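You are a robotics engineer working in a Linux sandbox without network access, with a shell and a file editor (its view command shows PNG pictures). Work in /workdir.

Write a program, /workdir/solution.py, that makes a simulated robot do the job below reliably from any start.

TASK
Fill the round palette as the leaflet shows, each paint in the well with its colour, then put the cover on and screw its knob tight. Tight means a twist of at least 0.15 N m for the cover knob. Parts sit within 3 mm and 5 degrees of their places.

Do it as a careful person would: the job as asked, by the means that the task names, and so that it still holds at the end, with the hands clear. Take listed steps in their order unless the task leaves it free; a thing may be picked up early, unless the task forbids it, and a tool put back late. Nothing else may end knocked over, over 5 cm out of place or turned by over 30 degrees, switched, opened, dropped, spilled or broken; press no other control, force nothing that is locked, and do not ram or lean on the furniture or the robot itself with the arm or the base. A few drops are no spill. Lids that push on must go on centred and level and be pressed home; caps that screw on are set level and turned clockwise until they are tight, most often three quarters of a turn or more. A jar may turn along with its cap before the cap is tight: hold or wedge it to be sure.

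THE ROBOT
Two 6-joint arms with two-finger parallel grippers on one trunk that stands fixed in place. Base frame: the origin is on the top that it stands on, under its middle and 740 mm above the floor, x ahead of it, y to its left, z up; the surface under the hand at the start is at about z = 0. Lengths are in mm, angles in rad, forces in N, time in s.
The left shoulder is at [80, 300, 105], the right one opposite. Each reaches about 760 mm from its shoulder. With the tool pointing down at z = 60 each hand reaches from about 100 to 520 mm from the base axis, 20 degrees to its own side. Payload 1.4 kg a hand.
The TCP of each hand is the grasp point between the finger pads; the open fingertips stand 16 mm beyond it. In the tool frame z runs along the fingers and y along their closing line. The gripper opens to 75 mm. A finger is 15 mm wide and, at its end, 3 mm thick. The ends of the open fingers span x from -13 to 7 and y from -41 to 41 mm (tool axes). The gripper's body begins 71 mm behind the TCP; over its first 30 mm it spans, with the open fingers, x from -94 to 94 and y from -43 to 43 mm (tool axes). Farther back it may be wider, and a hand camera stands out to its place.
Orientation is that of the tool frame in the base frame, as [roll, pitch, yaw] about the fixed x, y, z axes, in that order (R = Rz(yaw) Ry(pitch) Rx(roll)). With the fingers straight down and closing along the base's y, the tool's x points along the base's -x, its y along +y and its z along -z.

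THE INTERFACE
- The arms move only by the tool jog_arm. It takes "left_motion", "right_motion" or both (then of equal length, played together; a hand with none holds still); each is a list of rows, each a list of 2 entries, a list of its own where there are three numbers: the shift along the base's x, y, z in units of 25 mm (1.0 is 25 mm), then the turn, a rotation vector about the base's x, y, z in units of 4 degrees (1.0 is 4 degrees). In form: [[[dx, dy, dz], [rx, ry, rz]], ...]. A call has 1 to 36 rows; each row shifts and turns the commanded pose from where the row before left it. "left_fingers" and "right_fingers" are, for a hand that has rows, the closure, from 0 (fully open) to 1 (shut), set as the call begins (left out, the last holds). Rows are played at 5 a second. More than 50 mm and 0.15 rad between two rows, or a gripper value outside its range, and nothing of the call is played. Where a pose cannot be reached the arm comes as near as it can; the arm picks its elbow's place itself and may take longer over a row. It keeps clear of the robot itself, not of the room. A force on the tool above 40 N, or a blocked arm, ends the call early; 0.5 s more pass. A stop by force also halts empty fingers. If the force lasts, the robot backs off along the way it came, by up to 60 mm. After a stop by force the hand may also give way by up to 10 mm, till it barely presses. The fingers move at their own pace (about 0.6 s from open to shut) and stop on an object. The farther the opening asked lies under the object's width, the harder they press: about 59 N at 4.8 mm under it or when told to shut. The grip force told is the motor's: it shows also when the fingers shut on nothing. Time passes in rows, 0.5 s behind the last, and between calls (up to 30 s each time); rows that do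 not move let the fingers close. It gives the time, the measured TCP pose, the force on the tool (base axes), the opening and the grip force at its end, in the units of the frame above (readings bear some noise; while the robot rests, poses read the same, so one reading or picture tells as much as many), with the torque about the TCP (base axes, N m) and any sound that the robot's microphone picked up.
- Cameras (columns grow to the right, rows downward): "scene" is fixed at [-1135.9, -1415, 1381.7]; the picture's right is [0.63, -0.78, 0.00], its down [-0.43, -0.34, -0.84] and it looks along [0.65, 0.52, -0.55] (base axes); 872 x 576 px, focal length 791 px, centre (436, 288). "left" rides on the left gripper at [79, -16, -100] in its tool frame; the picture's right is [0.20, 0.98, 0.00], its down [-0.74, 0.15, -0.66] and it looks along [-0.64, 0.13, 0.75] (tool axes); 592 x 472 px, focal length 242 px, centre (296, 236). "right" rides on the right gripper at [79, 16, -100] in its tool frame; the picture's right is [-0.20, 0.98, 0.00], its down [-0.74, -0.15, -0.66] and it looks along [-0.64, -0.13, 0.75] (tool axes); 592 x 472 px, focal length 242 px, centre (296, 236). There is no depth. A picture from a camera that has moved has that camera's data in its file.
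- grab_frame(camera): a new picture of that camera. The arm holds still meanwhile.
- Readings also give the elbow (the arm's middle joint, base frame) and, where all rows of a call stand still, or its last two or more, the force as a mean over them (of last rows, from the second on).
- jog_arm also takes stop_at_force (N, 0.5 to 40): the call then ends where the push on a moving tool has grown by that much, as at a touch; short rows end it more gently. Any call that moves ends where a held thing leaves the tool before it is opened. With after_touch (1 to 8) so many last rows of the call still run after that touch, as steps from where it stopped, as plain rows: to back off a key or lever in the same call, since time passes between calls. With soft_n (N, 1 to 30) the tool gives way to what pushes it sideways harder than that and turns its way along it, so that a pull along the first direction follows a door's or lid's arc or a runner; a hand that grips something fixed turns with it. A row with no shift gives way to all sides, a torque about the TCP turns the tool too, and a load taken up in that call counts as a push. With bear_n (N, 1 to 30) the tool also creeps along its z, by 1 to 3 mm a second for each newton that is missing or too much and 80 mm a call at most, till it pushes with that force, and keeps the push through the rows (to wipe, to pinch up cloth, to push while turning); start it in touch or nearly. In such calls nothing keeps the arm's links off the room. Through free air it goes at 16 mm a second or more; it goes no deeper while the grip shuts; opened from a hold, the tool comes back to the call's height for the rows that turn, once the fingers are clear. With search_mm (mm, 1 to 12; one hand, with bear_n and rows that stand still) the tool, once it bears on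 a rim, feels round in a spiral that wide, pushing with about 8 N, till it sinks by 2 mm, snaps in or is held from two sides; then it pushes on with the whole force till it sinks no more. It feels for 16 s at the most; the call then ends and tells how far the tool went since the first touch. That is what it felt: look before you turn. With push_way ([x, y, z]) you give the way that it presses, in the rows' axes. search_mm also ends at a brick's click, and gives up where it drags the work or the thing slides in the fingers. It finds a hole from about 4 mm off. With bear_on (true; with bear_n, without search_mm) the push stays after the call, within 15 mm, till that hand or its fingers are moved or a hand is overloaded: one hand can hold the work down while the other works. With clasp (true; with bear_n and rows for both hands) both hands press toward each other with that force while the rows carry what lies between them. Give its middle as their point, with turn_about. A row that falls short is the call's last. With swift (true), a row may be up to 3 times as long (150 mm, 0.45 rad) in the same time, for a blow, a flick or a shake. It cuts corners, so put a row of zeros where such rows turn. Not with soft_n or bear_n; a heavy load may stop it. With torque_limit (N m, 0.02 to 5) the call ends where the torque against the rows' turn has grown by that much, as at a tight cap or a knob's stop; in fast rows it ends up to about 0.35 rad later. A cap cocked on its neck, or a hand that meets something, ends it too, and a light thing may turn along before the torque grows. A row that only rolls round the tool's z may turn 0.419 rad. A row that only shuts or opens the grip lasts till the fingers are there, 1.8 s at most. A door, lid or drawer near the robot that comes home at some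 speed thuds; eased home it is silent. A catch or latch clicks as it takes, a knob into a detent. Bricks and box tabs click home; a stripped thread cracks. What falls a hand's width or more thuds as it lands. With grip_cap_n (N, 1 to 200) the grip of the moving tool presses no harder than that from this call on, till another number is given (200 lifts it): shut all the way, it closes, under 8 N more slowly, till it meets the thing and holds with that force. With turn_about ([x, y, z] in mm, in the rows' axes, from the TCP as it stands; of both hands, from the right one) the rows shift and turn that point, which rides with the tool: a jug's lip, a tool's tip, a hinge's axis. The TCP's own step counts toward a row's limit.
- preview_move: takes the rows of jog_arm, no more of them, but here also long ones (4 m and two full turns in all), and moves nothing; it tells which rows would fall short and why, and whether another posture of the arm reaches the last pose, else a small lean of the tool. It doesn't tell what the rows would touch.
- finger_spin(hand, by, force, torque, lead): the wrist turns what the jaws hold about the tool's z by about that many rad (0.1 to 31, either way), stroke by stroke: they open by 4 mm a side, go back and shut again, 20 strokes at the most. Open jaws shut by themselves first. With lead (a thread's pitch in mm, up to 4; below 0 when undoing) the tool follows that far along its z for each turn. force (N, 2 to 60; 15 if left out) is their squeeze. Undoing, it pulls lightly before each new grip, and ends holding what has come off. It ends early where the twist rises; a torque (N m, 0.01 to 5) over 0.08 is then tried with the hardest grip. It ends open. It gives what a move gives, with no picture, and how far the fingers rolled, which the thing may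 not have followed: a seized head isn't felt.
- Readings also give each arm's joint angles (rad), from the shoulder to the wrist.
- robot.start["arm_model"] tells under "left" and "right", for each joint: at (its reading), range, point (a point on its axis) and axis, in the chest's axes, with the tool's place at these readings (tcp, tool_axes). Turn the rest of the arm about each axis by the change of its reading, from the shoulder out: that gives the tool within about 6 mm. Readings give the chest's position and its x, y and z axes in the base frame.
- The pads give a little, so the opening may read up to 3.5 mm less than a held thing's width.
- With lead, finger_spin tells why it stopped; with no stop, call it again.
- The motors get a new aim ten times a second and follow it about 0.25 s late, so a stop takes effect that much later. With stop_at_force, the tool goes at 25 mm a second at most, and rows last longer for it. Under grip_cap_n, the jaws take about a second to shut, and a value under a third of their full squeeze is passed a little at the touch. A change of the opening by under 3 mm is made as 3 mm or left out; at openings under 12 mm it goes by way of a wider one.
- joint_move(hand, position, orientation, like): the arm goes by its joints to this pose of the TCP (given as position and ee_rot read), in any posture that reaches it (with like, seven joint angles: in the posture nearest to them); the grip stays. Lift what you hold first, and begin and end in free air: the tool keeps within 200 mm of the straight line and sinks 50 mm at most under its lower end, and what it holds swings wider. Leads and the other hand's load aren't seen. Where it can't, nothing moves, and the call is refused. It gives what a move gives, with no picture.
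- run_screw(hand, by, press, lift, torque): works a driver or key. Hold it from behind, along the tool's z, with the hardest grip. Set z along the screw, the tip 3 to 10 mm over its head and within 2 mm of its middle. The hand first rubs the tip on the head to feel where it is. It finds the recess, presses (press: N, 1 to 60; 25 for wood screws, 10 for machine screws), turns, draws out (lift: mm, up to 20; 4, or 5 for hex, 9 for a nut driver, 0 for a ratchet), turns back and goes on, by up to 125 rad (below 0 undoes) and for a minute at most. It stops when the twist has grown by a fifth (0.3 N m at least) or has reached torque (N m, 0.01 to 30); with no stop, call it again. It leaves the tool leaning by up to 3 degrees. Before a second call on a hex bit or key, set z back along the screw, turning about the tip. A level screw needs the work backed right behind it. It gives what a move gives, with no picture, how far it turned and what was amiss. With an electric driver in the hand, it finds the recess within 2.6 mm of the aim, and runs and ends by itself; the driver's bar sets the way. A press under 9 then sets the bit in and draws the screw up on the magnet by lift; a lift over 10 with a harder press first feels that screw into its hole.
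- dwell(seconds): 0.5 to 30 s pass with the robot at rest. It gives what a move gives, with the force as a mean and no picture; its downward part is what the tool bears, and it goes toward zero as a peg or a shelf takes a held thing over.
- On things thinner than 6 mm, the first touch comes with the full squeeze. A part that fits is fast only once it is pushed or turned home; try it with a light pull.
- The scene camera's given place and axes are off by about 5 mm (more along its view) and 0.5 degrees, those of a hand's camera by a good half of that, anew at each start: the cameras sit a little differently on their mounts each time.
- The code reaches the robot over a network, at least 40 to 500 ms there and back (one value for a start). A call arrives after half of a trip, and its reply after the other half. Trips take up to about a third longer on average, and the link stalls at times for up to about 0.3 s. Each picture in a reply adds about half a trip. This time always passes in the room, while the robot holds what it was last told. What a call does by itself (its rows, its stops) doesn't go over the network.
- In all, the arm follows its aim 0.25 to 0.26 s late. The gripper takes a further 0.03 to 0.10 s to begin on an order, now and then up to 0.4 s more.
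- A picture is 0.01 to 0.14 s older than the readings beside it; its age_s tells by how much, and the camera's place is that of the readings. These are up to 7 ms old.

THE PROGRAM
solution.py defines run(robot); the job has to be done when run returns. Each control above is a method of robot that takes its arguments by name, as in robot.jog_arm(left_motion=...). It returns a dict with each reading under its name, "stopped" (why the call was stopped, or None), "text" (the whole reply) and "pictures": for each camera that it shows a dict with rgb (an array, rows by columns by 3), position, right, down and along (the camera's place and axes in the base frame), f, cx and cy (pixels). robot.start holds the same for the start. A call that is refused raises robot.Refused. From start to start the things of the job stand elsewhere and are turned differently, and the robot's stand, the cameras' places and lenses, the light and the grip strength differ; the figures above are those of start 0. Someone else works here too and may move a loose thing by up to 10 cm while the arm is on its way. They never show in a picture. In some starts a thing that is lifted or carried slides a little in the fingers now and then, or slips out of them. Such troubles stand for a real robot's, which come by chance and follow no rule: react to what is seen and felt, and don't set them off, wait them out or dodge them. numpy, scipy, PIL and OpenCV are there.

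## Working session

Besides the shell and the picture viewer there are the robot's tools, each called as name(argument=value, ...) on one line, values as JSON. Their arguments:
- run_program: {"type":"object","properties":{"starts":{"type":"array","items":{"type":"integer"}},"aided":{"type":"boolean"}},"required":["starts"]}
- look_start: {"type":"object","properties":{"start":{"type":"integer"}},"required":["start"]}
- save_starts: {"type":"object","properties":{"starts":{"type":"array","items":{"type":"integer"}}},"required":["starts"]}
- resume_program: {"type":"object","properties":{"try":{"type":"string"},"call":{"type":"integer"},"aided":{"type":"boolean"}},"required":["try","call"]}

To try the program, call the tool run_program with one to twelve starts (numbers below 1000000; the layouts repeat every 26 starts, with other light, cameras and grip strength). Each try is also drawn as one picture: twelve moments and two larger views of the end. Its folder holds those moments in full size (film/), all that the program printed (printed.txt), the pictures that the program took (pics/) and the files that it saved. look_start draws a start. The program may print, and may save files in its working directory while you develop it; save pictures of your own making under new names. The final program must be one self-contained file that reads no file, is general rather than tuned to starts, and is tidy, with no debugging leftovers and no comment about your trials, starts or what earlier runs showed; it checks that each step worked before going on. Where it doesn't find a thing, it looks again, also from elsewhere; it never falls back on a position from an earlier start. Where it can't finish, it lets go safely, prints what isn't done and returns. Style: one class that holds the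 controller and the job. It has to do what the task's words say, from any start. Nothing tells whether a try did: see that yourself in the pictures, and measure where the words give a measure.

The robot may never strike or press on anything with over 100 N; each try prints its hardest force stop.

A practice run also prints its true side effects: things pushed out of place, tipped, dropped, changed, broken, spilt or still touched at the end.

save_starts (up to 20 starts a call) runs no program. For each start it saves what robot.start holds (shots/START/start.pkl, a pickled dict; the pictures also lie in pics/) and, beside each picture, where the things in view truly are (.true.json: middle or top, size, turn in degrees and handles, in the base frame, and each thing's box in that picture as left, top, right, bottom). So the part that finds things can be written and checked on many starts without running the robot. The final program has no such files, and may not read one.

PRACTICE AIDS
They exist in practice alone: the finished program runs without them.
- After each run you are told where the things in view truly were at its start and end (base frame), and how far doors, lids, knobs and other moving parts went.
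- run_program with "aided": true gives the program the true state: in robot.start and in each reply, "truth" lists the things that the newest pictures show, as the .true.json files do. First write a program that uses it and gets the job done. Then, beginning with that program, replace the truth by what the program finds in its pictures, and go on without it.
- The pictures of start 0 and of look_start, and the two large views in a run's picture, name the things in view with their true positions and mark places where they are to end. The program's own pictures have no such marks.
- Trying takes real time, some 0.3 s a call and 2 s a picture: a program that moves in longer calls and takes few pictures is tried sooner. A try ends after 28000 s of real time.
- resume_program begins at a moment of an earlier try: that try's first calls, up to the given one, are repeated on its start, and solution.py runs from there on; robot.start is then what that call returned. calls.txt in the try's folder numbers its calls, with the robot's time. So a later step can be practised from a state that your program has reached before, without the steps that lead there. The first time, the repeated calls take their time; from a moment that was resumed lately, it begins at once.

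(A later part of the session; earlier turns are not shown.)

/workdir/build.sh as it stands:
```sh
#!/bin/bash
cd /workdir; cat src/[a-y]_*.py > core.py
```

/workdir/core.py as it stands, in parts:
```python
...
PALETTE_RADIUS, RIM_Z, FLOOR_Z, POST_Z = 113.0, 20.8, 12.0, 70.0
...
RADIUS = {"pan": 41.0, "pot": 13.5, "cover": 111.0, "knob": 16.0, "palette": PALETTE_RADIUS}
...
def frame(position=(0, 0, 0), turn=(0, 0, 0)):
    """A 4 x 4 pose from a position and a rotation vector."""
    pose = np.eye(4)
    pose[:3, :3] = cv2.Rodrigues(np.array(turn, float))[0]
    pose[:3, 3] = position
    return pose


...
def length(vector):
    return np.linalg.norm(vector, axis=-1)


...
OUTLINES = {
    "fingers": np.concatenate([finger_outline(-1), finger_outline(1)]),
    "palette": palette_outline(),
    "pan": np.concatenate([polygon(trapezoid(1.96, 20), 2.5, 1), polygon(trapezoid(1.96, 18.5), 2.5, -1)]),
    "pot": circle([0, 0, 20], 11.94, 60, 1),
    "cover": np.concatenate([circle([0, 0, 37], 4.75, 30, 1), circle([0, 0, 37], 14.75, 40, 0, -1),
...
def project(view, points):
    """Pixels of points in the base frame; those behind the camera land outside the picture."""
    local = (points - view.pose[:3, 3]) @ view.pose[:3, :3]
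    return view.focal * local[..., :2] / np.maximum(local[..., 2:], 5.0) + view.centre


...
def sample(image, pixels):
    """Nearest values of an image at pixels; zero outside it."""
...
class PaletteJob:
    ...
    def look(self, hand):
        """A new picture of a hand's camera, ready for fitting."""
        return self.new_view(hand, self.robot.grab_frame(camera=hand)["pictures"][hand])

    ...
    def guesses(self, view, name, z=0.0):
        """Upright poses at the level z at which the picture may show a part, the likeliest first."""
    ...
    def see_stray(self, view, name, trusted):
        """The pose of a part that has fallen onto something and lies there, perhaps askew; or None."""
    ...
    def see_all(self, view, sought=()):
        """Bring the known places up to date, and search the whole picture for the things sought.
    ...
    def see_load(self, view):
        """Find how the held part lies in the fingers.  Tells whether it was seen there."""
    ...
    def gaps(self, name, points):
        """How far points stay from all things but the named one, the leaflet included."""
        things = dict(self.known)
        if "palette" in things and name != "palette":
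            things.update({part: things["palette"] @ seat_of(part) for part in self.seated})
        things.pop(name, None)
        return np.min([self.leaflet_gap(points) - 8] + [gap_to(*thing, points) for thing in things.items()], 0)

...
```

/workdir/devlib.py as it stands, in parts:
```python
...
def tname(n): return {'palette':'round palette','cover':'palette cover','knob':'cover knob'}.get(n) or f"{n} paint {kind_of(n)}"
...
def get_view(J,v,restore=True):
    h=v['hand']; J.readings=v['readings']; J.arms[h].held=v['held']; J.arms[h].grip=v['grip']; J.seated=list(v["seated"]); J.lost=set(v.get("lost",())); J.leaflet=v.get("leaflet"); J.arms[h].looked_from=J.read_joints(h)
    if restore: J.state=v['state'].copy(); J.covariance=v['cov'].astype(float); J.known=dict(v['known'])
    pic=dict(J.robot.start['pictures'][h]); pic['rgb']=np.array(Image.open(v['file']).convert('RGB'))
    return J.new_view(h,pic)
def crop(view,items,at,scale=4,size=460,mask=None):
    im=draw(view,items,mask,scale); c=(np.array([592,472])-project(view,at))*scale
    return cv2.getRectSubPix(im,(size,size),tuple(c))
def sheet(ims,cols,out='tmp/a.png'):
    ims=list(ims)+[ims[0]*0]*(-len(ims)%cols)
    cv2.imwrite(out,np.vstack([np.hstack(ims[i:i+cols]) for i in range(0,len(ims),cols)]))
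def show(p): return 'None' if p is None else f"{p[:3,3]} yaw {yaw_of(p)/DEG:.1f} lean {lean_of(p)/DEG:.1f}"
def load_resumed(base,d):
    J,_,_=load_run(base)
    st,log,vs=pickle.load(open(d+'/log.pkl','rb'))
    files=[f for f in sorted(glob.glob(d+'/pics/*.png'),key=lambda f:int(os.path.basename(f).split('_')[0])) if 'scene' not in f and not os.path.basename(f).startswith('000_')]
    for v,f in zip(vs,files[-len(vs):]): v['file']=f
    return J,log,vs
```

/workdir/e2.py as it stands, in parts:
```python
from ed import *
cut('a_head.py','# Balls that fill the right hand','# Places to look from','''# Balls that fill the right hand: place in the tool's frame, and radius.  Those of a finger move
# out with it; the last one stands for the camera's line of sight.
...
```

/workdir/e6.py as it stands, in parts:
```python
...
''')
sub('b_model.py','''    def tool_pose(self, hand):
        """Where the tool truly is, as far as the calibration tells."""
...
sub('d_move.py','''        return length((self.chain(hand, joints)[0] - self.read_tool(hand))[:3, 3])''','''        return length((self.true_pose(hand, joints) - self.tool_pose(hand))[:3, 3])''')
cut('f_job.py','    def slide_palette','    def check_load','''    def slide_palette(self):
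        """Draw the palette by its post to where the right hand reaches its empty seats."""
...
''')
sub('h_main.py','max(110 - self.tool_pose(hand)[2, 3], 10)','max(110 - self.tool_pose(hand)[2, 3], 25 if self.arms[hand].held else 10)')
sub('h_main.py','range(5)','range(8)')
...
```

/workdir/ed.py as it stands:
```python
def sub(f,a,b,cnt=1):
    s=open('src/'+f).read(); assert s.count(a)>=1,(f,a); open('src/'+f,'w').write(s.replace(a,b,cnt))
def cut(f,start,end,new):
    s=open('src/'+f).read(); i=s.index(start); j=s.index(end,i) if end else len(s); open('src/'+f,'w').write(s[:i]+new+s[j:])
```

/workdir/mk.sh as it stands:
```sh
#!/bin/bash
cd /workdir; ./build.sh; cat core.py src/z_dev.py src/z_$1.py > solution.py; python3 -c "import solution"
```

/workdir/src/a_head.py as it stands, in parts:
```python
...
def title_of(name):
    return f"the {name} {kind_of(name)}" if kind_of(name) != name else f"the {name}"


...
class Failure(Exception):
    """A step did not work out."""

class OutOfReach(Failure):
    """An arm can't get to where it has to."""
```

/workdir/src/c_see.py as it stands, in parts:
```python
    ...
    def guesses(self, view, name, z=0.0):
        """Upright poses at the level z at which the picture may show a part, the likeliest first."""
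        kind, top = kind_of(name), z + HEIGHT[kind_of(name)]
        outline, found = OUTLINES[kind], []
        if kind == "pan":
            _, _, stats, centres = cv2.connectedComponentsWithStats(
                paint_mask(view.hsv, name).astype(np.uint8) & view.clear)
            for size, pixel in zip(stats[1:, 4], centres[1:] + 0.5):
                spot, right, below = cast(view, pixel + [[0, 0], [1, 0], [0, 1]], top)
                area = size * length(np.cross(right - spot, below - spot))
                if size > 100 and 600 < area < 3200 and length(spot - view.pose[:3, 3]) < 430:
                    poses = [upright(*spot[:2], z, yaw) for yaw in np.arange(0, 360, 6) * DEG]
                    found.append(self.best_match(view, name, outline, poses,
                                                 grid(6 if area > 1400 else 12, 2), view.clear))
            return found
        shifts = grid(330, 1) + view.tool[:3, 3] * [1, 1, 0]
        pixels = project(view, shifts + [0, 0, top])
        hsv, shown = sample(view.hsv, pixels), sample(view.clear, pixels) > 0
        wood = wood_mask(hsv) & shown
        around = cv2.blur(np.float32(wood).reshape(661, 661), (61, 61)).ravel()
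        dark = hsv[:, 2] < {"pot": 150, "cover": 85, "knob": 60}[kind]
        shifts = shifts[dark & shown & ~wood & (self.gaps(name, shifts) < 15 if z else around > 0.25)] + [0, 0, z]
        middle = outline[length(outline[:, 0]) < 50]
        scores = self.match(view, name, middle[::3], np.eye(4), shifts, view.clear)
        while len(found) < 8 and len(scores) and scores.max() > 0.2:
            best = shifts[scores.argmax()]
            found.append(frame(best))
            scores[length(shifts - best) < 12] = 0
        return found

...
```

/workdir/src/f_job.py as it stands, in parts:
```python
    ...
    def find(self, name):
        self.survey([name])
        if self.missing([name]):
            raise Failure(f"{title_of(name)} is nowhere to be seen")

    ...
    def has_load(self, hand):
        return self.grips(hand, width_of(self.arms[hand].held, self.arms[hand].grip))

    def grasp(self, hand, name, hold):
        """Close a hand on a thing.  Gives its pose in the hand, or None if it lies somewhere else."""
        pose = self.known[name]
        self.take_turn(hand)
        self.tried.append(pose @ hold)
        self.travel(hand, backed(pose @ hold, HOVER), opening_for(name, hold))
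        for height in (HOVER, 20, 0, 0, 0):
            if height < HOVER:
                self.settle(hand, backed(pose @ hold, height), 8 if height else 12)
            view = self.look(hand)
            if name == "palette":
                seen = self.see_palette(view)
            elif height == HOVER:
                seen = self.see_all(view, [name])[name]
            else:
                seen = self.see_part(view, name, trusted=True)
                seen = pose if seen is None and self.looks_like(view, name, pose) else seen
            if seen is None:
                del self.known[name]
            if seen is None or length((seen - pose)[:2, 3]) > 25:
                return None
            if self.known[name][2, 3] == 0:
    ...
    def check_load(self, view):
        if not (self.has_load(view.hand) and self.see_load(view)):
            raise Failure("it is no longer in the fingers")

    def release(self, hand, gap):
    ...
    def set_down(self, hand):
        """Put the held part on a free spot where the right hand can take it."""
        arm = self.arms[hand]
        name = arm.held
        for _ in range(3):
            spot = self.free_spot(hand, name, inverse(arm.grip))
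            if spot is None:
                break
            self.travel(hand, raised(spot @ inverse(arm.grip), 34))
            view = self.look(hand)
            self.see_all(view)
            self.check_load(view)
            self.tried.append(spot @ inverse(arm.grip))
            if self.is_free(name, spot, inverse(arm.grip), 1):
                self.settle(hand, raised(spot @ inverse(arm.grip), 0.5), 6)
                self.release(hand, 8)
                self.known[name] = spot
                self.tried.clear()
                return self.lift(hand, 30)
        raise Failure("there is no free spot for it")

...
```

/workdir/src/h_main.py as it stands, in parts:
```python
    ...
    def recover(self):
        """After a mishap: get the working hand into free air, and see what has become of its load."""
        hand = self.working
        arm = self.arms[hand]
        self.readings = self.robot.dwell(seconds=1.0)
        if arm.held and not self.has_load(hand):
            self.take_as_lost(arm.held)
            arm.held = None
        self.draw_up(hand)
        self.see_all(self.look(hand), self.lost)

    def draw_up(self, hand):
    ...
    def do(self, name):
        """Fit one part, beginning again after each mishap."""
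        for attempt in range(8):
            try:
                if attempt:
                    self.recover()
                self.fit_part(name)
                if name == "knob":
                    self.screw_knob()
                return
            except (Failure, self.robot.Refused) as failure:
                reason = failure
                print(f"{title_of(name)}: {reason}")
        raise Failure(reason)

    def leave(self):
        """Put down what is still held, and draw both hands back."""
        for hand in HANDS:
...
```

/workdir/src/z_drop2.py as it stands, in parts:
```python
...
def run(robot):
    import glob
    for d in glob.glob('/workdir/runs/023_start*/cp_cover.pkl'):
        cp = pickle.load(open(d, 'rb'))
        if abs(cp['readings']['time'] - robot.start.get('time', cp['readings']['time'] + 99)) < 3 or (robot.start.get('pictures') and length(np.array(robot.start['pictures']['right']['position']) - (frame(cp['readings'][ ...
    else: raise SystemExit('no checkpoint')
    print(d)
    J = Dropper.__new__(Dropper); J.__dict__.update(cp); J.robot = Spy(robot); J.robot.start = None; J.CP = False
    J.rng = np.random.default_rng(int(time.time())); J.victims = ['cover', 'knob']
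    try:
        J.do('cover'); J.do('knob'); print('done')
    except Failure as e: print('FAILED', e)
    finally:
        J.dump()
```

View /workdir/runs/027_start45/film.png

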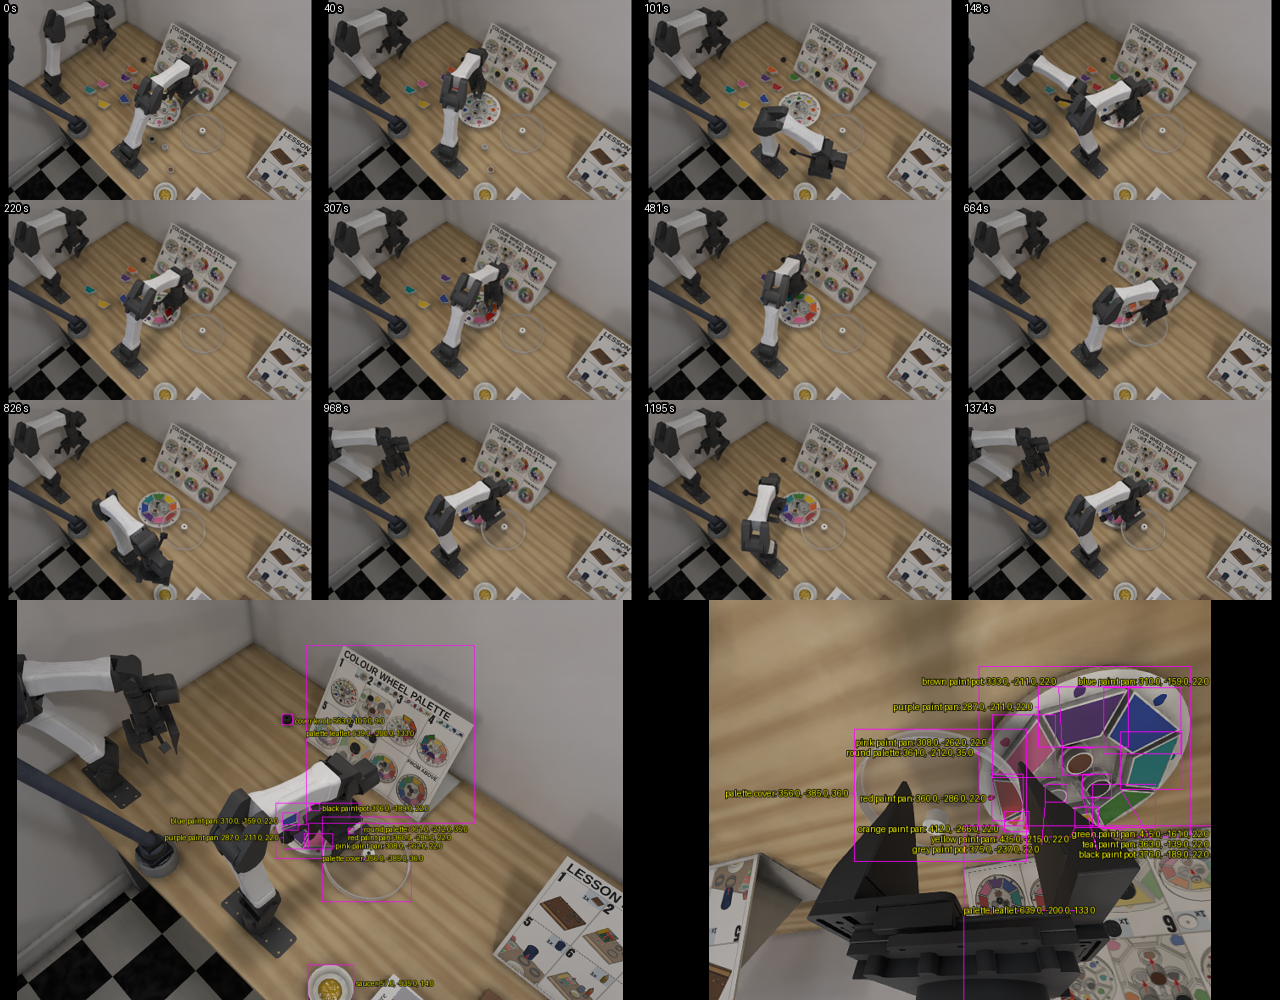

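```bash
cd /workdir && cat > dev56.py <<'E'
import sys
from devlib import *
base,d=sys.argv[1],sys.argv[2]; name=sys.argv[3]; lo,hi=int(sys.argv[4]),int(sys.argv[5])
J,log,vs=load_resumed('runs/'+base,'runs/'+d)
T=[r['truth'] for n,_,_,r in log if n<=lo and r.get('truth')]
t=[x for tt in T for x in tt if x['name']==tname(name)][-1]; print({k:t[k] for k in ('centre','tilt','foot_top_z')})
ims=[]
for v in vs:
    if lo<=v['n']<=hi:
        view=get_view(J,v); c=np.array(t['centre'])
        px=project(view,c+[0,0,10])
        if not sample(view.clear,px[None])[0]: continue
        G=J.guesses(view,name,RIM_Z)
        print(v['n'],[np.round(g[:2,3]) for g in G][:4])
        J.last_fit=None
        p=J.see_stray(view,name,False); print('   ',show(p),J.last_fit and J.last_fit.quality)
        ims.append(crop(view,[(OUTLINES[name],p)] if p is not None else [],c,2,460))
sheet(ims[:12],4)
E
python3 dev56.py 023_start45 027_start45 cover 20 40
```

```text
{'centre': [356.0, -385.0, 36.0], 'tilt': 9, 'foot_top_z': [-3.0, 74.0]}
20 [array([ 523., -259.]), array([ 569., -407.]), array([ 581., -229.]), array([ 376., -266.])]
    None None
22 [array([ 352., -206.]), array([ 309., -214.]), array([ 330., -216.]), array([510., -93.])]
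    None None
24 [array([ 360., -261.]), array([ 360., -249.]), array([ 449., -256.]), array([ 332., -274.])]
    None None
28 [array([ 369., -197.]), array([ 360., -189.]), array([ 349., -180.]), array([ 340., -188.])]
    None None
30 []
    None None
32 [array([ 566., -367.]), array([ 570., -355.]), array([ 510., -112.]), array([ 603., -153.])]
    None None
36 [array([698., -19.]), array([ 692., -128.]), array([ 591., -249.]), array([ 448., -253.])]
    None None
```

```bash
cd /workdir && cat ed.py && cat > e7.py <<'E'
from ed import *
sub('src/c_see.py','''        shifts = shifts[dark & shown & ~wood & (self.gaps(name, shifts) < 15 if z else around > 0.25)] + [0, 0, z]
''','''        likely = self.gaps(name, shifts) < RADIUS[kind] if z else around > 0.25
        shifts = shifts[dark & shown & ~wood & likely] + [0, 0, z]
''')
E
PYTHONPATH=. python3 e7.py && ./build.sh && python3 dev56.py 023_start45 027_start45 cover 20 60
```

```text
def sub(f,a,b,cnt=1):
    s=open('src/'+f).read(); assert s.count(a)>=1,(f,a); open('src/'+f,'w').write(s.replace(a,b,cnt))
def cut(f,start,end,new):
    s=open('src/'+f).read(); i=s.index(start); j=s.index(end,i) if end else len(s); open('src/'+f,'w').write(s[:i]+new+s[j:])Traceback (most recent call last):
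  File "/workdir/e7.py", line 2, in <module>
    sub('src/c_see.py','''        shifts = shifts[dark & shown & ~wood & (self.gaps(name, shifts) < 15 if z else around > 0.25)] + [0, 0, z]
    ~~~^^^^^^^^^^^^^^^^^^^^^^^^^^^^^^^^^^^^^^^^^^^^^^^^^^^^^^^^^^^^^^^^^^^^^^^^^^^^^^^^^^^^^^^^^^^^^^^^^^^^^^^^^^^^^^^^^^^^^^^^^^^^^^^^^^^^^
    ''','''        likely = self.gaps(name, shifts) < RADIUS[kind] if z else around > 0.25
    ^^^^^^^^^^^^^^^^^^^^^^^^^^^^^^^^^^^^^^^^^^^^^^^^^^^^^^^^^^^^^^^^^^^^^^^^^^^^^^^^^^^^^^
            shifts = shifts[dark & shown & ~wood & likely] + [0, 0, z]
            ^^^^^^^^^^^^^^^^^^^^^^^^^^^^^^^^^^^^^^^^^^^^^^^^^^^^^^^^^^
    ''')
    ^^^^
  File "/workdir/ed.py", line 2, in sub
    s=open('src/'+f).read(); assert s.count(a)>=1,(f,a); open('src/'+f,'w').write(s.replace(a,b,cnt))
      ~~~~^^^^^^^^^^
FileNotFoundError: [Errno 2] No such file or directory: 'src/src/c_see.py'
```

```bash
cd /workdir && sed -i "s#'src/c_see.py'#'c_see.py'#" e7.py && PYTHONPATH=. python3 e7.py && ./build.sh && python3 dev56.py 023_start45 027_start45 cover 20 60
```

```text
{'centre': [356.0, -385.0, 36.0], 'tilt': 9, 'foot_top_z': [-3.0, 74.0]}
20 [array([ 345., -396.]), array([ 523., -259.]), array([ 569., -407.]), array([ 581., -229.])]
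    [ 346.7  -392.16   16.77] yaw -0.4 lean 8.9 0.8910891089108911
22 [array([ 343., -392.]), array([ 352., -206.]), array([ 309., -214.]), array([ 330., -216.])]
    [ 349.36 -395.     12.74] yaw -0.8 lean 10.4 0.8493150684931506
24 [array([ 340., -397.]), array([ 360., -261.]), array([ 360., -249.]), array([ 449., -256.])]
    [ 344.29 -393.95   15.96] yaw -0.3 lean 8.7 0.9587628865979382
28 [array([ 369., -197.]), array([ 360., -189.]), array([ 349., -180.]), array([ 340., -188.])]
    None None
30 [array([ 340., -396.]), array([ 465., -381.])]
    [ 343.55 -393.59   14.29] yaw 0.1 lean 8.4 0.96875
32 [array([ 341., -395.]), array([ 566., -367.]), array([ 570., -355.]), array([ 510., -112.])]
    [ 343.21 -393.1    15.  ] yaw 0.2 lean 8.6 0.9607843137254902
36 [array([698., -19.]), array([ 692., -128.]), array([ 591., -249.]), array([ 448., -253.])]
    None None
43 [array([ 334., -115.]), array([495., 117.]), array([ 298., -132.]), array([ 317., -169.])]
    None None
49 [array([ 365., -135.]), array([ 365., -176.]), array([ 366., -218.]), array([ 334., -174.])]
    None None
51 [array([ 340., -139.]), array([ 361., -178.]), array([ 323., -197.]), array([ 301., -159.])]
    None None
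```

```bash
cd /workdir && cat > e7.py <<'E'
from ed import *
sub('z_drop2.py',"J.do('cover'); J.do('knob'); print('done')","J.do('cover'); J.do('knob'); print('done')")
sub('h_main.py','''            except (Failure, self.robot.Refused) as failure:
                reason = failure
                print(f"{title_of(name)}: {reason}")
        raise Failure(reason)
''','''            except (Failure, self.robot.Refused) as failure:
                print(f"Trouble with {title_of(name)}: {failure}.")
                mishaps.append(failure)
                if sum(isinstance(mishap, NotFound) for mishap in mishaps) == 3:
                    break
        raise Failure(mishaps[-1])
''')
sub('h_main.py','''        for attempt in range(8):
            try:
                if attempt:
''','''        mishaps = []
        while len(mishaps) < 8:
            try:
                if mishaps:
''')
sub('a_head.py','''class OutOfReach(Failure):''','''class NotFound(Failure):
    """A thing does not show from any of the lookouts."""


class OutOfReach(Failure):''') if 'class OutOfReach' in open('src/a_head.py').read() else sub('b_model.py','''class OutOfReach(Failure):''','''class NotFound(Failure):
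    """A thing does not show from any of the lookouts."""


class OutOfReach(Failure):''')
sub('f_job.py','raise Failure(f"{title_of(name)} is nowhere to be seen")','raise NotFound(f"{title_of(name)} is nowhere to be seen")')
E
PYTHONPATH=. python3 e7.py && ./mk.sh drop2
```

```text
(no output)
```

resume_program(try="023_start45", call=322, aided=true)

```text
start 45: the program ran to its end; ended at 1066 s after 175 calls; force stops 0; side effects: none; picture: runs/028_start45/film.png
truly, at the start (base frame, mm): round palette middle [361.0, -212.0, 35.0], turned -92.0 degrees; blue paint pan middle [279.0, -28.0, 10.0], turned -16.0 degrees; red paint pan middle [382.0, -20.0, 10.0], turned 13.0 degrees; green paint pan middle [500.0, -42.0, 10.0], turned 9.0 degrees; yellow paint pan middle [178.0, 26.0, 10.0], turned 16.0 degrees; purple paint pan middle [383.0, 75.0, 10.0], turned 8.0 degrees; orange paint pan middle [450.0, 94.0, 10.0], turned 1.0 degrees; teal paint pan middle [189.0, 156.0, 10.0], turned 9.0 degrees; pink paint pan middle [264.0, 139.0, 10.0], turned 4.0 degrees; grey paint pot middle [222.0, -381.0, 10.0], turned -88.0 degrees; black paint pot middle [210.0, -307.0, 10.0], turned -60.0 degrees; brown paint pot middle [156.0, -478.0, 10.0], turned -89.0 degrees; palette cover middle [410.0, -462.0, 18.0], turned -90.0 degrees; cover knob middle [563.0, 107.0, 9.0], turned -98.0 degrees; palette leaflet middle [639.0, -200.0, 133.0], turned -91.0 degrees; saucer middle [57.0, -535.0, 14.0], turned -90.0 degrees
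truly, at the end (base frame, mm): round palette middle [361.0, -212.0, 35.0], turned -92.0 degrees; blue paint pan middle [311.0, -159.0, 22.0], turned 133.0 degrees; red paint pan middle [360.0, -286.0, 22.0], turned -92.0 degrees; green paint pan middle [415.0, -161.0, 22.0], turned 43.0 degrees; yellow paint pan middle [435.0, -215.0, 22.0], turned -2.0 degrees; purple paint pan middle [287.0, -211.0, 22.0], turned 178.0 degrees; orange paint pan middle [412.0, -266.0, 22.0], turned -47.0 degrees; teal paint pan middle [363.0, -139.0, 22.0], turned 89.0 degrees; pink paint pan middle [308.0, -262.0, 22.0], turned -137.0 degrees; grey paint pot middle [375.0, -237.0, 22.0], turned -120.0 degrees; black paint pot middle [376.0, -189.0, 22.0], turned 27.0 degrees; brown paint pot middle [333.0, -211.0, 22.0], turned -31.0 degrees; palette cover middle [361.0, -212.0, 39.0], turned -49.0 degrees; cover knob middle [361.0, -212.0, 66.0], turned -157.0 degrees; palette leaflet middle [639.0, -200.0, 133.0], turned -91.0 degrees; saucer middle [57.0, -535.0, 14.0], turned -90.0 degrees
/workdir/runs/023_start45/cp_cover.pkl
DROP 15 cover from z 96: ([354.0, -277.0, 53.0], -62.0, 19) r 65
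Trouble with the cover: dropped.
DROP 75 knob from z 84: ([332.0, -202.0, 52.0], -170.0, 36) r 31
Trouble with the knob: dropped.
done
```

resume_program(try="023_start46", call=367, aided=true)

```text
start 46: the program ran to its end; ended at 763 s after 86 calls; force stops 0; side effects: cw cover is still touched; picture: runs/029_start46/film.png
truly, at the start (base frame, mm): round palette middle [324.0, -202.0, 35.0], turned -83.0 degrees; red paint pan middle [370.0, -16.0, 10.0], turned 2.0 degrees; green paint pan middle [480.0, -18.0, 10.0], turned -4.0 degrees; yellow paint pan middle [214.0, 81.0, 10.0], turned 33.0 degrees; purple paint pan middle [390.0, 75.0, 10.0], turned -1.0 degrees; orange paint pan middle [491.0, 87.0, 10.0], turned 14.0 degrees; teal paint pan middle [277.0, 177.0, 10.0], turned 9.0 degrees; pink paint pan middle [375.0, 214.0, 10.0], turned -30.0 degrees; grey paint pot middle [218.0, -373.0, 10.0], turned -76.0 degrees; black paint pot middle [210.0, -421.0, 10.0], turned -99.0 degrees; brown paint pot middle [237.0, -503.0, 10.0], turned -106.0 degrees; palette cover middle [404.0, -482.0, 18.0], turned -96.0 degrees; palette leaflet middle [644.0, -168.0, 133.0], turned -88.0 degrees; saucer middle [57.0, -535.0, 14.0], turned -90.0 degrees
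truly, at the end (base frame, mm): round palette middle [259.0, -219.0, 35.0], turned -83.0 degrees; blue paint pan middle [201.0, -174.0, 22.0], turned 142.0 degrees; red paint pan middle [268.0, -293.0, 22.0], turned -83.0 degrees; green paint pan middle [305.0, -161.0, 22.0], turned 52.0 degrees; yellow paint pan middle [332.0, -210.0, 22.0], turned 7.0 degrees; purple paint pan middle [185.0, -229.0, 22.0], turned -173.0 degrees; orange paint pan middle [317.0, -265.0, 22.0], turned -38.0 degrees; teal paint pan middle [249.0, -146.0, 22.0], turned 97.0 degrees; pink paint pan middle [213.0, -277.0, 22.0], turned -127.0 degrees; grey paint pot middle [276.0, -242.0, 22.0], turned -98.0 degrees; black paint pot middle [269.0, -193.0, 22.0], turned 42.0 degrees; brown paint pot middle [230.0, -223.0, 22.0], turned -55.0 degrees; palette cover middle [261.0, -223.0, 98.0], turned -15.0 degrees; cover knob middle [558.0, 168.0, 9.0], turned -101.0 degrees; palette leaflet middle [644.0, -168.0, 133.0], turned -88.0 degrees; saucer middle [57.0, -535.0, 14.0], turned -90.0 degrees
/workdir/runs/023_start47/cp_cover.pkl
Trouble with the cover: it is no longer in the fingers.
DROP 45 cover from z 101: ([301.0, -259.0, 54.0], -46.0, 19) r 58
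Trouble with the cover: dropped.
Trouble with the cover: it is no longer in the fingers.
Trouble with the cover: it is no longer in the fingers.
Trouble with the cover: it is no longer in the fingers.
Trouble with the cover: it is no longer in the fingers.
Trouble with the cover: it is no longer in the fingers.
Trouble with the cover: it is no longer in the fingers.
FAILED it is no longer in the fingers
```

resume_program(try="023_start48", call=333, aided=true)

```text
start 48: the program ran to its end; ended at 989 s after 123 calls; force stops 0; side effects: none; picture: runs/030_start48/film.png
truly, at the start (base frame, mm): round palette middle [329.0, -189.0, 35.0], turned -90.0 degrees; blue paint pan middle [243.0, -20.0, 10.0], turned -13.0 degrees; red paint pan middle [402.0, -25.0, 10.0], turned -1.0 degrees; green paint pan middle [486.0, -47.0, 10.0], turned -8.0 degrees; yellow paint pan middle [312.0, 40.0, 10.0], turned 2.0 degrees; purple paint pan middle [385.0, 77.0, 10.0], turned 6.0 degrees; orange paint pan middle [508.0, 95.0, 10.0], turned -20.0 degrees; teal paint pan middle [177.0, 139.0, 10.0], turned 4.0 degrees; pink paint pan middle [367.0, 174.0, 10.0], turned 11.0 degrees; black paint pot middle [194.0, -411.0, 10.0], turned -117.0 degrees; brown paint pot middle [258.0, -507.0, 10.0], turned -82.0 degrees; palette cover middle [402.0, -466.0, 18.0], turned -89.0 degrees; cover knob middle [587.0, 101.0, 9.0], turned -110.0 degrees; palette leaflet middle [638.0, -200.0, 133.0], turned -90.0 degrees; saucer middle [57.0, -535.0, 14.0], turned -90.0 degrees
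truly, at the end (base frame, mm): round palette middle [329.0, -189.0, 35.0], turned -90.0 degrees; blue paint pan middle [277.0, -137.0, 22.0], turned 135.0 degrees; red paint pan middle [329.0, -263.0, 22.0], turned -90.0 degrees; green paint pan middle [382.0, -137.0, 22.0], turned 45.0 degrees; yellow paint pan middle [404.0, -190.0, 22.0], turned 0.0 degrees; purple paint pan middle [255.0, -189.0, 22.0], turned 180.0 degrees; orange paint pan middle [381.0, -241.0, 22.0], turned -45.0 degrees; teal paint pan middle [329.0, -115.0, 22.0], turned 90.0 degrees; pink paint pan middle [277.0, -241.0, 22.0], turned -135.0 degrees; grey paint pot middle [344.0, -214.0, 22.0], turned -133.0 degrees; black paint pot middle [344.0, -165.0, 22.0], turned -11.0 degrees; brown paint pot middle [301.0, -189.0, 22.0], turned -97.0 degrees; palette cover middle [329.0, -189.0, 39.0], turned -32.0 degrees; cover knob middle [303.0, -162.0, 55.0], turned -138.0 degrees; palette leaflet middle [638.0, -200.0, 133.0], turned -90.0 degrees; saucer middle [57.0, -535.0, 14.0], turned -90.0 degrees
/workdir/runs/023_start48/cp_cover.pkl
DROP 13 cover from z 94: ([348.0, -317.0, 37.0], -66.0, 10) r 129
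Trouble with the cover: dropped.
DROP 76 knob from z 84: ([303.0, -162.0, 55.0], -138.0, 90) r 37
Trouble with the knob: dropped.
Trouble with the knob: there is no way to take it and bring it to its seat.
Trouble with the knob: there is no way to take it and bring it to its seat.
Trouble with the knob: there is no way to take it and bring it to its seat.
Trouble with the knob: there is no way to take it and bring it to its seat.
Trouble with the knob: there is no way to take it and bring it to its seat.
Trouble with the knob: there is no way to take it and bring it to its seat.
Trouble with the knob: there is no way to take it and bring it to its seat.
FAILED there is no way to take it and bring it to its seat
```

```bash
cd /workdir && grep -E '!!|plan|survey|hindrance|load' runs/029_start46/notes.txt | cut -c1-200 | head -50; python3 - <<'E'
import pickle
for s in (45,46,47,48,50,51,42):
    cp=pickle.load(open(f'/workdir/runs/023_start{s}/cp_cover.pkl','rb')); print(s,cp['readings']['time'])
E
```

```text
[0 t=649] plan cover right [ 0.  0. 38.] yaw -30.0 lean 0.0 at [ 392.05 -515.89    0.  ] yaw -3.7 lean 0.0 0.1s lw 60 room 25
[1 t=653] !! play right the right arm fell short [314.4, -303.3, 108.6] 46.7
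[3 t=657] survey ['cover']
[13 t=672] plan cover right [ 0.  0. 38.] yaw -30.0 lean 0.0 at [ 391.65 -454.4     0.  ] yaw 1.4 lean 0.0 0.1s lw 60 room 25
[15 t=675] survey ['cover']
[19 t=680] plan cover right [ 0.  0. 38.] yaw -30.0 lean 0.0 at [ 407.87 -476.89    0.  ] yaw 4.0 lean 0.0 0.1s lw 60 room 25
[21 t=682] survey ['cover']
[25 t=688] plan cover right [ 0.  0. 38.] yaw -60.0 lean 0.0 at [ 408.48 -482.68    0.  ] yaw 10.4 lean 0.0 0.1s lw 60 room 25
[38 t=707] !! load cover False rot [0. 0. 0.] pos [0. 0. 0.] q 0.16 w 28.6  ([402.0, -484.0, 38.0], -96.0, 0)
[38 t=707] !! recover cover ([402.0, -484.0, 38.0], -96.0, 0)
[41 t=711] !! recovered [ 412.   -490.58    0.  ] yaw 11.3 lean 0.0 ([383.0, -473.0, 82.0], -95.0, 0)
[45 t=718] !! recover cover ([301.0, -259.0, 54.0], -46.0, 19)
[50 t=724] !! seated cover False q 0.27 [-0.01  0.02 -0.    0.42  0.15 -1.12] ([301.0, -259.0, 54.0], -46.0, 19)
[50 t=724] !! stray cover None q 0.27 ([301.0, -259.0, 54.0], -46.0, 19)
[50 t=724] !! recovered None ([301.0, -259.0, 54.0], -46.0, 19)
[50 t=724] survey ['cover']
[52 t=727] !! seated cover False q 0.18 [-0.01  0.02 -0.    0.42  0.15 -1.12] ([301.0, -259.0, 54.0], -46.0, 19)
[52 t=727] !! stray cover [ 316.81 -265.61   32.33] yaw 0.5 lean 19.7 q 0.81 ([301.0, -259.0, 54.0], -46.0, 19)
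[52 t=727] plan cover right [-2.02  0.54 37.85] yaw -15.0 lean 8.0 at [ 316.81 -265.61   32.33] yaw 0.5 lean 19.7 0.4s lw 60 room 17
[54 t=730] !! seated cover False q 0.22 [-0.01  0.02 -0.    0.42  0.15 -1.12] ([301.0, -259.0, 54.0], -46.0, 19)
[54 t=730] !! stray cover [ 313.23 -265.41   35.5 ] yaw 2.6 lean 19.0 q 0.87 ([301.0, -259.0, 54.0], -46.0, 19)
[56 t=733] !! stray cover [ 312.37 -263.9    36.08] yaw 3.2 lean 19.3 q 0.95 ([301.0, -259.0, 54.0], -46.0, 19)
[58 t=737] !! stray cover [ 311.8  -264.42   36.53] yaw 3.2 lean 19.4 q 0.93 ([301.0, -259.0, 54.0], -46.0, 19)
[61 t=740] !! load cover False rot [0. 0. 0.] pos [0. 0. 0.] q 0.12 w 29.4  ([303.0, -263.0, 77.0], -46.0, 19)
[61 t=740] !! recover cover ([303.0, -263.0, 77.0], -46.0, 19)
[64 t=743] !! seated cover False q 0.19 [-0.01  0.02 -0.    0.42  0.15 -1.12] ([307.0, -263.0, 96.0], -46.0, 19)
[64 t=743] !! recovered [ 311.8  -264.42   36.53] yaw 3.2 lean 19.4 ([307.0, -263.0, 96.0], -46.0, 19)
[66 t=746] !! load cover False rot [0. 0. 0.] pos [0. 0. 0.] q 0.12 w 29.4  ([258.0, -223.0, 97.0], -15.0, 1)
[66 t=746] !! recover cover ([258.0, -223.0, 97.0], -15.0, 1)
[69 t=749] !! seated cover False q 0.19 [-0.01  0.02 -0.    0.42  0.15 -1.12] ([259.0, -223.0, 115.0], -15.0, 1)
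[69 t=749] !! recovered [ 311.8  -264.42   36.53] yaw 3.2 lean 19.4 ([259.0, -223.0, 115.0], -15.0, 1)
[71 t=750] !! load cover False rot [0. 0. 0.] pos [0. 0. 0.] q 0.23 w 29.4  ([260.0, -223.0, 97.0], -15.0, 1)
[71 t=750] !! recover cover ([260.0, -223.0, 97.0], -15.0, 1)
[74 t=753] !! seated cover False q 0.17 [-0.01  0.02 -0.    0.42  0.15 -1.12] ([260.0, -223.0, 117.0], -15.0, 1)
[74 t=753] !! recovered [ 311.8  -264.42   36.53] yaw 3.2 lean 19.4 ([260.0, -223.0, 117.0], -15.0, 1)
[76 t=754] !! load cover False rot [0. 0. 0.] pos [0. 0. 0.] q 0.22 w 29.4  ([261.0, -223.0, 97.0], -15.0, 0)
[76 t=754] !! recover cover ([261.0, -223.0, 97.0], -15.0, 0)
[79 t=757] !! seated cover False q 0.16 [-0.01  0.02 -0.    0.42  0.15 -1.12] ([262.0, -223.0, 117.0], -15.0, 0)
[79 t=757] !! recovered [ 311.8  -264.42   36.53] yaw 3.2 lean 19.4 ([262.0, -223.0, 117.0], -15.0, 0)
[81 t=758] !! load cover False rot [0. 0. 0.] pos [0. 0. 0.] q 0.20 w 29.4  ([261.0, -223.0, 95.0], -15.0, 0)
[81 t=758] !! recover cover ([261.0, -223.0, 95.0], -15.0, 0)
[84 t=762] !! seated cover False q 0.12 [-0.01  0.02 -0.    0.42  0.15 -1.12] ([262.0, -223.0, 114.0], -15.0, 0)
[84 t=762] !! recovered [ 311.8  -264.42   36.53] yaw 3.2 lean 19.4 ([262.0, -223.0, 114.0], -15.0, 0)
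[86 t=763] !! load cover False rot [0. 0. 0.] pos [0. 0. 0.] q 0.17 w 29.4  ([261.0, -223.0, 98.0], -15.0, 0)
45 642.1
46 651.0
47 649.4
48 743.3
50 662.3
51 505.5
42 630.2
```

```bash
cd /workdir && cat > e7.py <<'E'
from ed import *
cut('z_drop2.py',"    for d in glob.glob(","    print(d)","""    def off(d):
        cp = pickle.load(open(d, 'rb'))
        return length(np.array(robot.start['pictures']['right']['position']) - (frame(cp['readings']['right_position'], Rotation.from_euler('xyz', cp['readings']['right_ee_rot']).as_rotvec()) @ cp['arms']['right'].mount)[:3, 3])
    d = min(glob.glob('/workdir/runs/023_start*/cp_cover.pkl'), key=off); cp = pickle.load(open(d, 'rb'))
""")
sub('f_job.py','''            self.see_all(view)
            self.check_load(view)
            self.tried.append''','''            self.see_all(view)
            if not self.has_load(hand):
                raise Failure("it is no longer in the fingers")
            self.see_load(view)
            self.tried.append''')
sub('h_main.py','''        self.see_all(self.look(hand), self.lost)
''','''        view = self.look(hand)
        self.see_all(view, self.lost)
        if arm.held and not self.see_load(view):
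            self.set_down(hand)
''')
sub('f_job.py','''        if not (self.has_load(view.hand) and self.see_load(view)):
            raise Failure("it is no longer in the fingers")
''','''        if not (self.has_load(view.hand) and self.see_load(view)):
            raise Failure("it does not show between the fingers")
''')
E
PYTHONPATH=. python3 e7.py && ./mk.sh drop2
```

```text
(no output)
```

resume_program(try="023_start46", call=367, aided=true)

```text
start 46: the program ran to its end; ended at 1218 s after 254 calls; force stops 0; side effects: none; picture: runs/031_start46/film.png
truly, at the start (base frame, mm): round palette middle [324.0, -202.0, 35.0], turned -83.0 degrees; red paint pan middle [370.0, -16.0, 10.0], turned 2.0 degrees; green paint pan middle [480.0, -18.0, 10.0], turned -4.0 degrees; yellow paint pan middle [214.0, 81.0, 10.0], turned 33.0 degrees; purple paint pan middle [390.0, 75.0, 10.0], turned -1.0 degrees; orange paint pan middle [491.0, 87.0, 10.0], turned 14.0 degrees; teal paint pan middle [277.0, 177.0, 10.0], turned 9.0 degrees; pink paint pan middle [375.0, 214.0, 10.0], turned -30.0 degrees; grey paint pot middle [218.0, -373.0, 10.0], turned -76.0 degrees; black paint pot middle [210.0, -421.0, 10.0], turned -99.0 degrees; brown paint pot middle [237.0, -503.0, 10.0], turned -106.0 degrees; palette cover middle [404.0, -482.0, 18.0], turned -96.0 degrees; palette leaflet middle [644.0, -168.0, 133.0], turned -88.0 degrees; saucer middle [57.0, -535.0, 14.0], turned -90.0 degrees
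truly, at the end (base frame, mm): round palette middle [258.0, -219.0, 35.0], turned -83.0 degrees; blue paint pan middle [201.0, -174.0, 22.0], turned 142.0 degrees; red paint pan middle [268.0, -293.0, 22.0], turned -83.0 degrees; green paint pan middle [305.0, -161.0, 22.0], turned 52.0 degrees; yellow paint pan middle [332.0, -210.0, 22.0], turned 7.0 degrees; purple paint pan middle [185.0, -228.0, 22.0], turned -173.0 degrees; orange paint pan middle [317.0, -265.0, 22.0], turned -38.0 degrees; teal paint pan middle [249.0, -146.0, 22.0], turned 97.0 degrees; pink paint pan middle [213.0, -277.0, 22.0], turned -128.0 degrees; grey paint pot middle [276.0, -242.0, 22.0], turned -98.0 degrees; black paint pot middle [269.0, -193.0, 22.0], turned 42.0 degrees; brown paint pot middle [230.0, -223.0, 22.0], turned -55.0 degrees; palette cover middle [258.0, -220.0, 39.0], turned -27.0 degrees; cover knob middle [258.0, -219.0, 66.0], turned -162.0 degrees; palette leaflet middle [644.0, -168.0, 133.0], turned -88.0 degrees; saucer middle [57.0, -535.0, 14.0], turned -90.0 degrees
/workdir/runs/023_start46/cp_cover.pkl
DROP 15 cover from z 98: ([299.0, -244.0, 57.0], -55.0, 21) r 47
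Trouble with the cover: dropped.
Trouble with the cover: the cover is nowhere to be seen.
Trouble with the cover: the cover is nowhere to be seen.
DROP 155 knob from z 52: ([236.0, -91.0, 9.0], -57.0, 0) r 130
Trouble with the knob: dropped.
done
```

resume_program(try="023_start50", call=305, aided=true)

```text
start 50: the program ran to its end; ended at 1148 s after 192 calls; force stops 0; side effects: none; picture: runs/032_start50/film.png
truly, at the start (base frame, mm): round palette middle [388.0, -202.0, 35.0], turned -97.0 degrees; blue paint pan middle [227.0, 2.0, 10.0], turned -13.0 degrees; green paint pan middle [504.0, -20.0, 10.0], turned 1.0 degrees; yellow paint pan middle [298.0, 70.0, 10.0], turned 2.0 degrees; orange paint pan middle [477.0, 82.0, 10.0], turned -29.0 degrees; teal paint pan middle [223.0, 190.0, 10.0], turned 19.0 degrees; pink paint pan middle [396.0, 213.0, 10.0], turned 2.0 degrees; grey paint pot middle [224.0, -338.0, 10.0], turned -60.0 degrees; black paint pot middle [255.0, -411.0, 10.0], turned -73.0 degrees; brown paint pot middle [146.0, -416.0, 10.0], turned -86.0 degrees; palette cover middle [419.0, -462.0, 18.0], turned -89.0 degrees; cover knob middle [532.0, 172.0, 9.0], turned -74.0 degrees; palette leaflet middle [652.0, -233.0, 133.0], turned -90.0 degrees; saucer middle [57.0, -535.0, 14.0], turned -90.0 degrees
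truly, at the end (base frame, mm): round palette middle [332.0, -178.0, 35.0], turned -97.0 degrees; blue paint pan middle [287.0, -119.0, 22.0], turned 127.0 degrees; red paint pan middle [322.0, -250.0, 22.0], turned -97.0 degrees; green paint pan middle [390.0, -132.0, 22.0], turned 37.0 degrees; yellow paint pan middle [405.0, -188.0, 22.0], turned -7.0 degrees; purple paint pan middle [259.0, -168.0, 22.0], turned 173.0 degrees; orange paint pan middle [376.0, -236.0, 22.0], turned -53.0 degrees; teal paint pan middle [341.0, -104.0, 22.0], turned 82.0 degrees; pink paint pan middle [273.0, -222.0, 22.0], turned -143.0 degrees; grey paint pot middle [343.0, -203.0, 22.0], turned -101.0 degrees; black paint pot middle [349.0, -156.0, 22.0], turned 15.0 degrees; brown paint pot middle [303.0, -174.0, 22.0], turned -4.0 degrees; palette cover middle [331.0, -178.0, 39.0], turned 35.0 degrees; cover knob middle [332.0, -178.0, 66.0], turned 61.0 degrees; palette leaflet middle [652.0, -233.0, 133.0], turned -90.0 degrees
/workdir/runs/023_start50/cp_cover.pkl
DROP 15 cover from z 97: ([327.0, -219.0, 58.0], -46.0, 22) r 41
Trouble with the cover: dropped.
DROP 82 knob from z 85: ([286.0, -138.0, 48.0], 105.0, 0) r 61
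Trouble with the knob: dropped.
done
```

resume_program(try="023_start51", call=296, aided=true)

```text
start 51: the program ran to its end; ended at 868 s after 165 calls; force stops 0; side effects: none; picture: runs/033_start51/film.png
truly, at the start (base frame, mm): round palette middle [380.0, -191.0, 35.0], turned -92.0 degrees; blue paint pan middle [211.0, -33.0, 10.0], turned 17.0 degrees; red paint pan middle [385.0, -15.0, 10.0], turned 1.0 degrees; green paint pan middle [448.0, -20.0, 10.0], turned 7.0 degrees; yellow paint pan middle [299.0, 4.0, 10.0], turned 29.0 degrees; purple paint pan middle [385.0, 77.0, 10.0], turned 6.0 degrees; orange paint pan middle [516.0, 78.0, 10.0], turned -10.0 degrees; teal paint pan middle [163.0, 147.0, 10.0], turned 13.0 degrees; pink paint pan middle [342.0, 182.0, 10.0], turned -6.0 degrees; black paint pot middle [204.0, -338.0, 10.0], turned -73.0 degrees; brown paint pot middle [146.0, -406.0, 10.0], turned -94.0 degrees; palette cover middle [401.0, -444.0, 18.0], turned -87.0 degrees; cover knob middle [483.0, 207.0, 9.0], turned -114.0 degrees; palette leaflet middle [644.0, -194.0, 133.0], turned -92.0 degrees; saucer middle [57.0, -535.0, 14.0], turned -90.0 degrees
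truly, at the end (base frame, mm): round palette middle [380.0, -191.0, 35.0], turned -92.0 degrees; blue paint pan middle [329.0, -137.0, 22.0], turned 133.0 degrees; red paint pan middle [377.0, -265.0, 22.0], turned -92.0 degrees; green paint pan middle [434.0, -140.0, 22.0], turned 43.0 degrees; yellow paint pan middle [454.0, -194.0, 22.0], turned -2.0 degrees; purple paint pan middle [306.0, -188.0, 22.0], turned 178.0 degrees; orange paint pan middle [430.0, -245.0, 22.0], turned -47.0 degrees; teal paint pan middle [382.0, -117.0, 22.0], turned 88.0 degrees; pink paint pan middle [326.0, -241.0, 22.0], turned -137.0 degrees; grey paint pot middle [394.0, -216.0, 22.0], turned -168.0 degrees; black paint pot middle [395.0, -167.0, 22.0], turned 14.0 degrees; brown paint pot middle [351.0, -189.0, 22.0], turned -18.0 degrees; palette cover middle [380.0, -191.0, 39.0], turned -37.0 degrees; cover knob middle [380.0, -191.0, 66.0], turned 20.0 degrees; palette leaflet middle [644.0, -194.0, 133.0], turned -92.0 degrees
/workdir/runs/023_start51/cp_cover.pkl
DROP 13 cover from z 96: ([331.0, -266.0, 48.0], -52.0, 16) r 90
Trouble with the cover: dropped.
DROP 71 knob from z 53: ([266.0, -122.0, 9.0], 172.0, 0) r 133
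Trouble with the knob: dropped.
done
```

resume_program(try="023_start42", call=337, aided=true)

```text
start 42: the program ran to its end; ended at 2326 s after 739 calls; force stops 0; side effects: cw knob is still touched; picture: runs/034_start42/film.png
truly, at the start (base frame, mm): round palette middle [350.0, -210.0, 35.0], turned -83.0 degrees; blue paint pan middle [258.0, -29.0, 10.0], turned -3.0 degrees; red paint pan middle [318.0, -25.0, 10.0], turned 6.0 degrees; green paint pan middle [430.0, -27.0, 10.0], turned 11.0 degrees; yellow paint pan middle [273.0, 75.0, 10.0], turned 50.0 degrees; purple paint pan middle [355.0, 75.0, 10.0], turned 5.0 degrees; orange paint pan middle [476.0, 91.0, 10.0], turned -3.0 degrees; teal paint pan middle [269.0, 187.0, 10.0], turned 14.0 degrees; pink paint pan middle [382.0, 216.0, 10.0], turned -5.0 degrees; grey paint pot middle [229.0, -376.0, 10.0], turned -126.0 degrees; black paint pot middle [154.0, -331.0, 10.0], turned -60.0 degrees; brown paint pot middle [188.0, -442.0, 10.0], turned -91.0 degrees; palette cover middle [453.0, -500.0, 18.0], turned -94.0 degrees; cover knob middle [539.0, 161.0, 9.0], turned -92.0 degrees; unfinished study middle [82.0, -680.0, 33.0], turned -90.0 degrees; saucer middle [57.0, -535.0, 14.0], turned -90.0 degrees
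truly, at the end (base frame, mm): round palette middle [350.0, -210.0, 35.0], turned -83.0 degrees; blue paint pan middle [291.0, -164.0, 22.0], turned 142.0 degrees; red paint pan middle [358.0, -283.0, 22.0], turned -83.0 degrees; green paint pan middle [396.0, -151.0, 22.0], turned 52.0 degrees; yellow paint pan middle [423.0, -201.0, 22.0], turned 7.0 degrees; purple paint pan middle [277.0, -219.0, 22.0], turned -173.0 degrees; orange paint pan middle [407.0, -255.0, 22.0], turned -38.0 degrees; teal paint pan middle [340.0, -136.0, 22.0], turned 97.0 degrees; pink paint pan middle [304.0, -268.0, 22.0], turned -128.0 degrees; grey paint pot middle [367.0, -232.0, 22.0], turned -147.0 degrees; black paint pot middle [361.0, -184.0, 22.0], turned 73.0 degrees; brown paint pot middle [322.0, -213.0, 22.0], turned -38.0 degrees; palette cover middle [350.0, -210.0, 39.0], turned 16.0 degrees; cover knob middle [350.0, -210.0, 67.0], turned -15.0 degrees; palette leaflet middle [634.0, -115.0, 133.0], turned -90.0 degrees; saucer middle [57.0, -535.0, 14.0], turned -90.0 degrees
/workdir/runs/023_start42/cp_cover.pkl
DROP 17 cover from z 97: ([354.0, -249.0, 59.0], -55.0, 22) r 39
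Trouble with the cover: dropped.
DROP 78 knob from z 83: ([297.0, -209.0, 48.0], 73.0, 180) r 53
Trouble with the knob: dropped.
Trouble with the knob: it could not be taken.
Trouble with the knob: it does not go into its seat.
Trouble with the knob: it is not on the post.
Trouble with the knob: it is not on the post.
Trouble with the knob: it is not on the post.
Trouble with the knob: it is not on the post.
Trouble with the knob: it does not come tight.
FAILED it does not come tight
```

```bash
cd /workdir && grep -E 'stray cover \[|plan|survey|recover' runs/031_start46/notes.txt | cut -c1-200 | head -30; python3 dev56.py 023_start46 031_start46 cover 20 60
```

```text
[0 t=651] plan cover right [ 0.  0. 38.] yaw -30.0 lean 0.0 at [ 422.05 -484.21    0.  ] yaw -0.8 lean 0.0 0.0s lw 60 room 25
[15 t=676] !! recover cover ([299.0, -244.0, 57.0], -55.0, 21)
[20 t=681] !! recovered None ([299.0, -244.0, 57.0], -55.0, 21)
[20 t=681] survey ['cover']
[55 t=765] !! recover cover ([299.0, -244.0, 57.0], -55.0, 21)
[60 t=771] !! recovered None ([299.0, -244.0, 57.0], -55.0, 21)
[60 t=771] survey ['cover']
[96 t=858] !! recover cover ([299.0, -244.0, 57.0], -55.0, 21)
[101 t=865] !! recovered None ([299.0, -244.0, 57.0], -55.0, 21)
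[101 t=865] survey ['cover']
[104 t=870] !! stray cover [ 309.72 -231.58   37.45] yaw -5.7 lean 20.8 q 0.83 ([299.0, -244.0, 57.0], -55.0, 21)
[104 t=870] plan cover right [-2.09  0.   37.85] yaw 0.0 lean 8.0 at [ 309.72 -231.58   37.45] yaw -5.7 lean 20.8 0.4s lw 60 room 22
[106 t=873] !! stray cover [ 308.29 -231.28   38.81] yaw -5.1 lean 20.8 q 0.94 ([299.0, -244.0, 57.0], -55.0, 21)
[108 t=876] !! stray cover [ 307.76 -231.28   38.95] yaw -4.9 lean 20.9 q 0.98 ([299.0, -244.0, 57.0], -55.0, 21)
[110 t=880] !! stray cover [ 308.32 -231.71   38.91] yaw -5.4 lean 20.7 q 0.90 ([299.0, -244.0, 57.0], -55.0, 21)
[122 t=902] plan knob left [-1.04 -1.81 22.35] yaw -120.0 lean 8.0 at [560.66 186.9    0.  ] yaw -0.9 lean 0.0 0.3s lw 60 room 17
[141 t=936] plan knob right [ 0.  0. 20.] yaw 0.0 lean 0.0 at [200.   0.   0.] yaw 60.0 lean 0.0 0.1s lw 60 room 15
[155 t=959] !! recover knob ([236.0, -91.0, 9.0], -57.0, 0)
[160 t=965] !! recovered None ([236.0, -91.0, 9.0], -57.0, 0)
[160 t=965] survey ['knob']
[162 t=968] plan knob right [ 0.  0. 20.] yaw 105.0 lean 0.0 at [246.76 -83.08   0.  ] yaw 0.2 lean 0.0 0.0s lw 58 room 11
{'centre': [299.0, -244.0, 57.0], 'tilt': 21, 'foot_top_z': [-13.0, 126.0]}
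20 [array([ 611., -304.]), array([ 328., -237.]), array([ 601., -201.]), array([ 583., -204.])]
    None None
22 [array([ 330., -240.]), array([ 539., -185.]), array([522., -87.]), array([ 237., -210.])]
    None None
24 [array([ 332., -229.]), array([ 530., -218.]), array([ 573., -212.]), array([ 468., -232.])]
    [ 311.07 -230.51   34.6 ] yaw 6.3 lean 20.1 0.85
43 [array([ 265., -119.]), array([ 231., -168.]), array([ 267., -157.]), array([242., -72.])]
    None None
49 [array([333., -82.]), array([ 296., -129.]), array([ 330., -113.]), array([ 349., -106.])]
    None None
51 [array([ 265., -128.]), array([ 270., -167.]), array([ 246., -193.]), array([251., -79.])]
    None None
```

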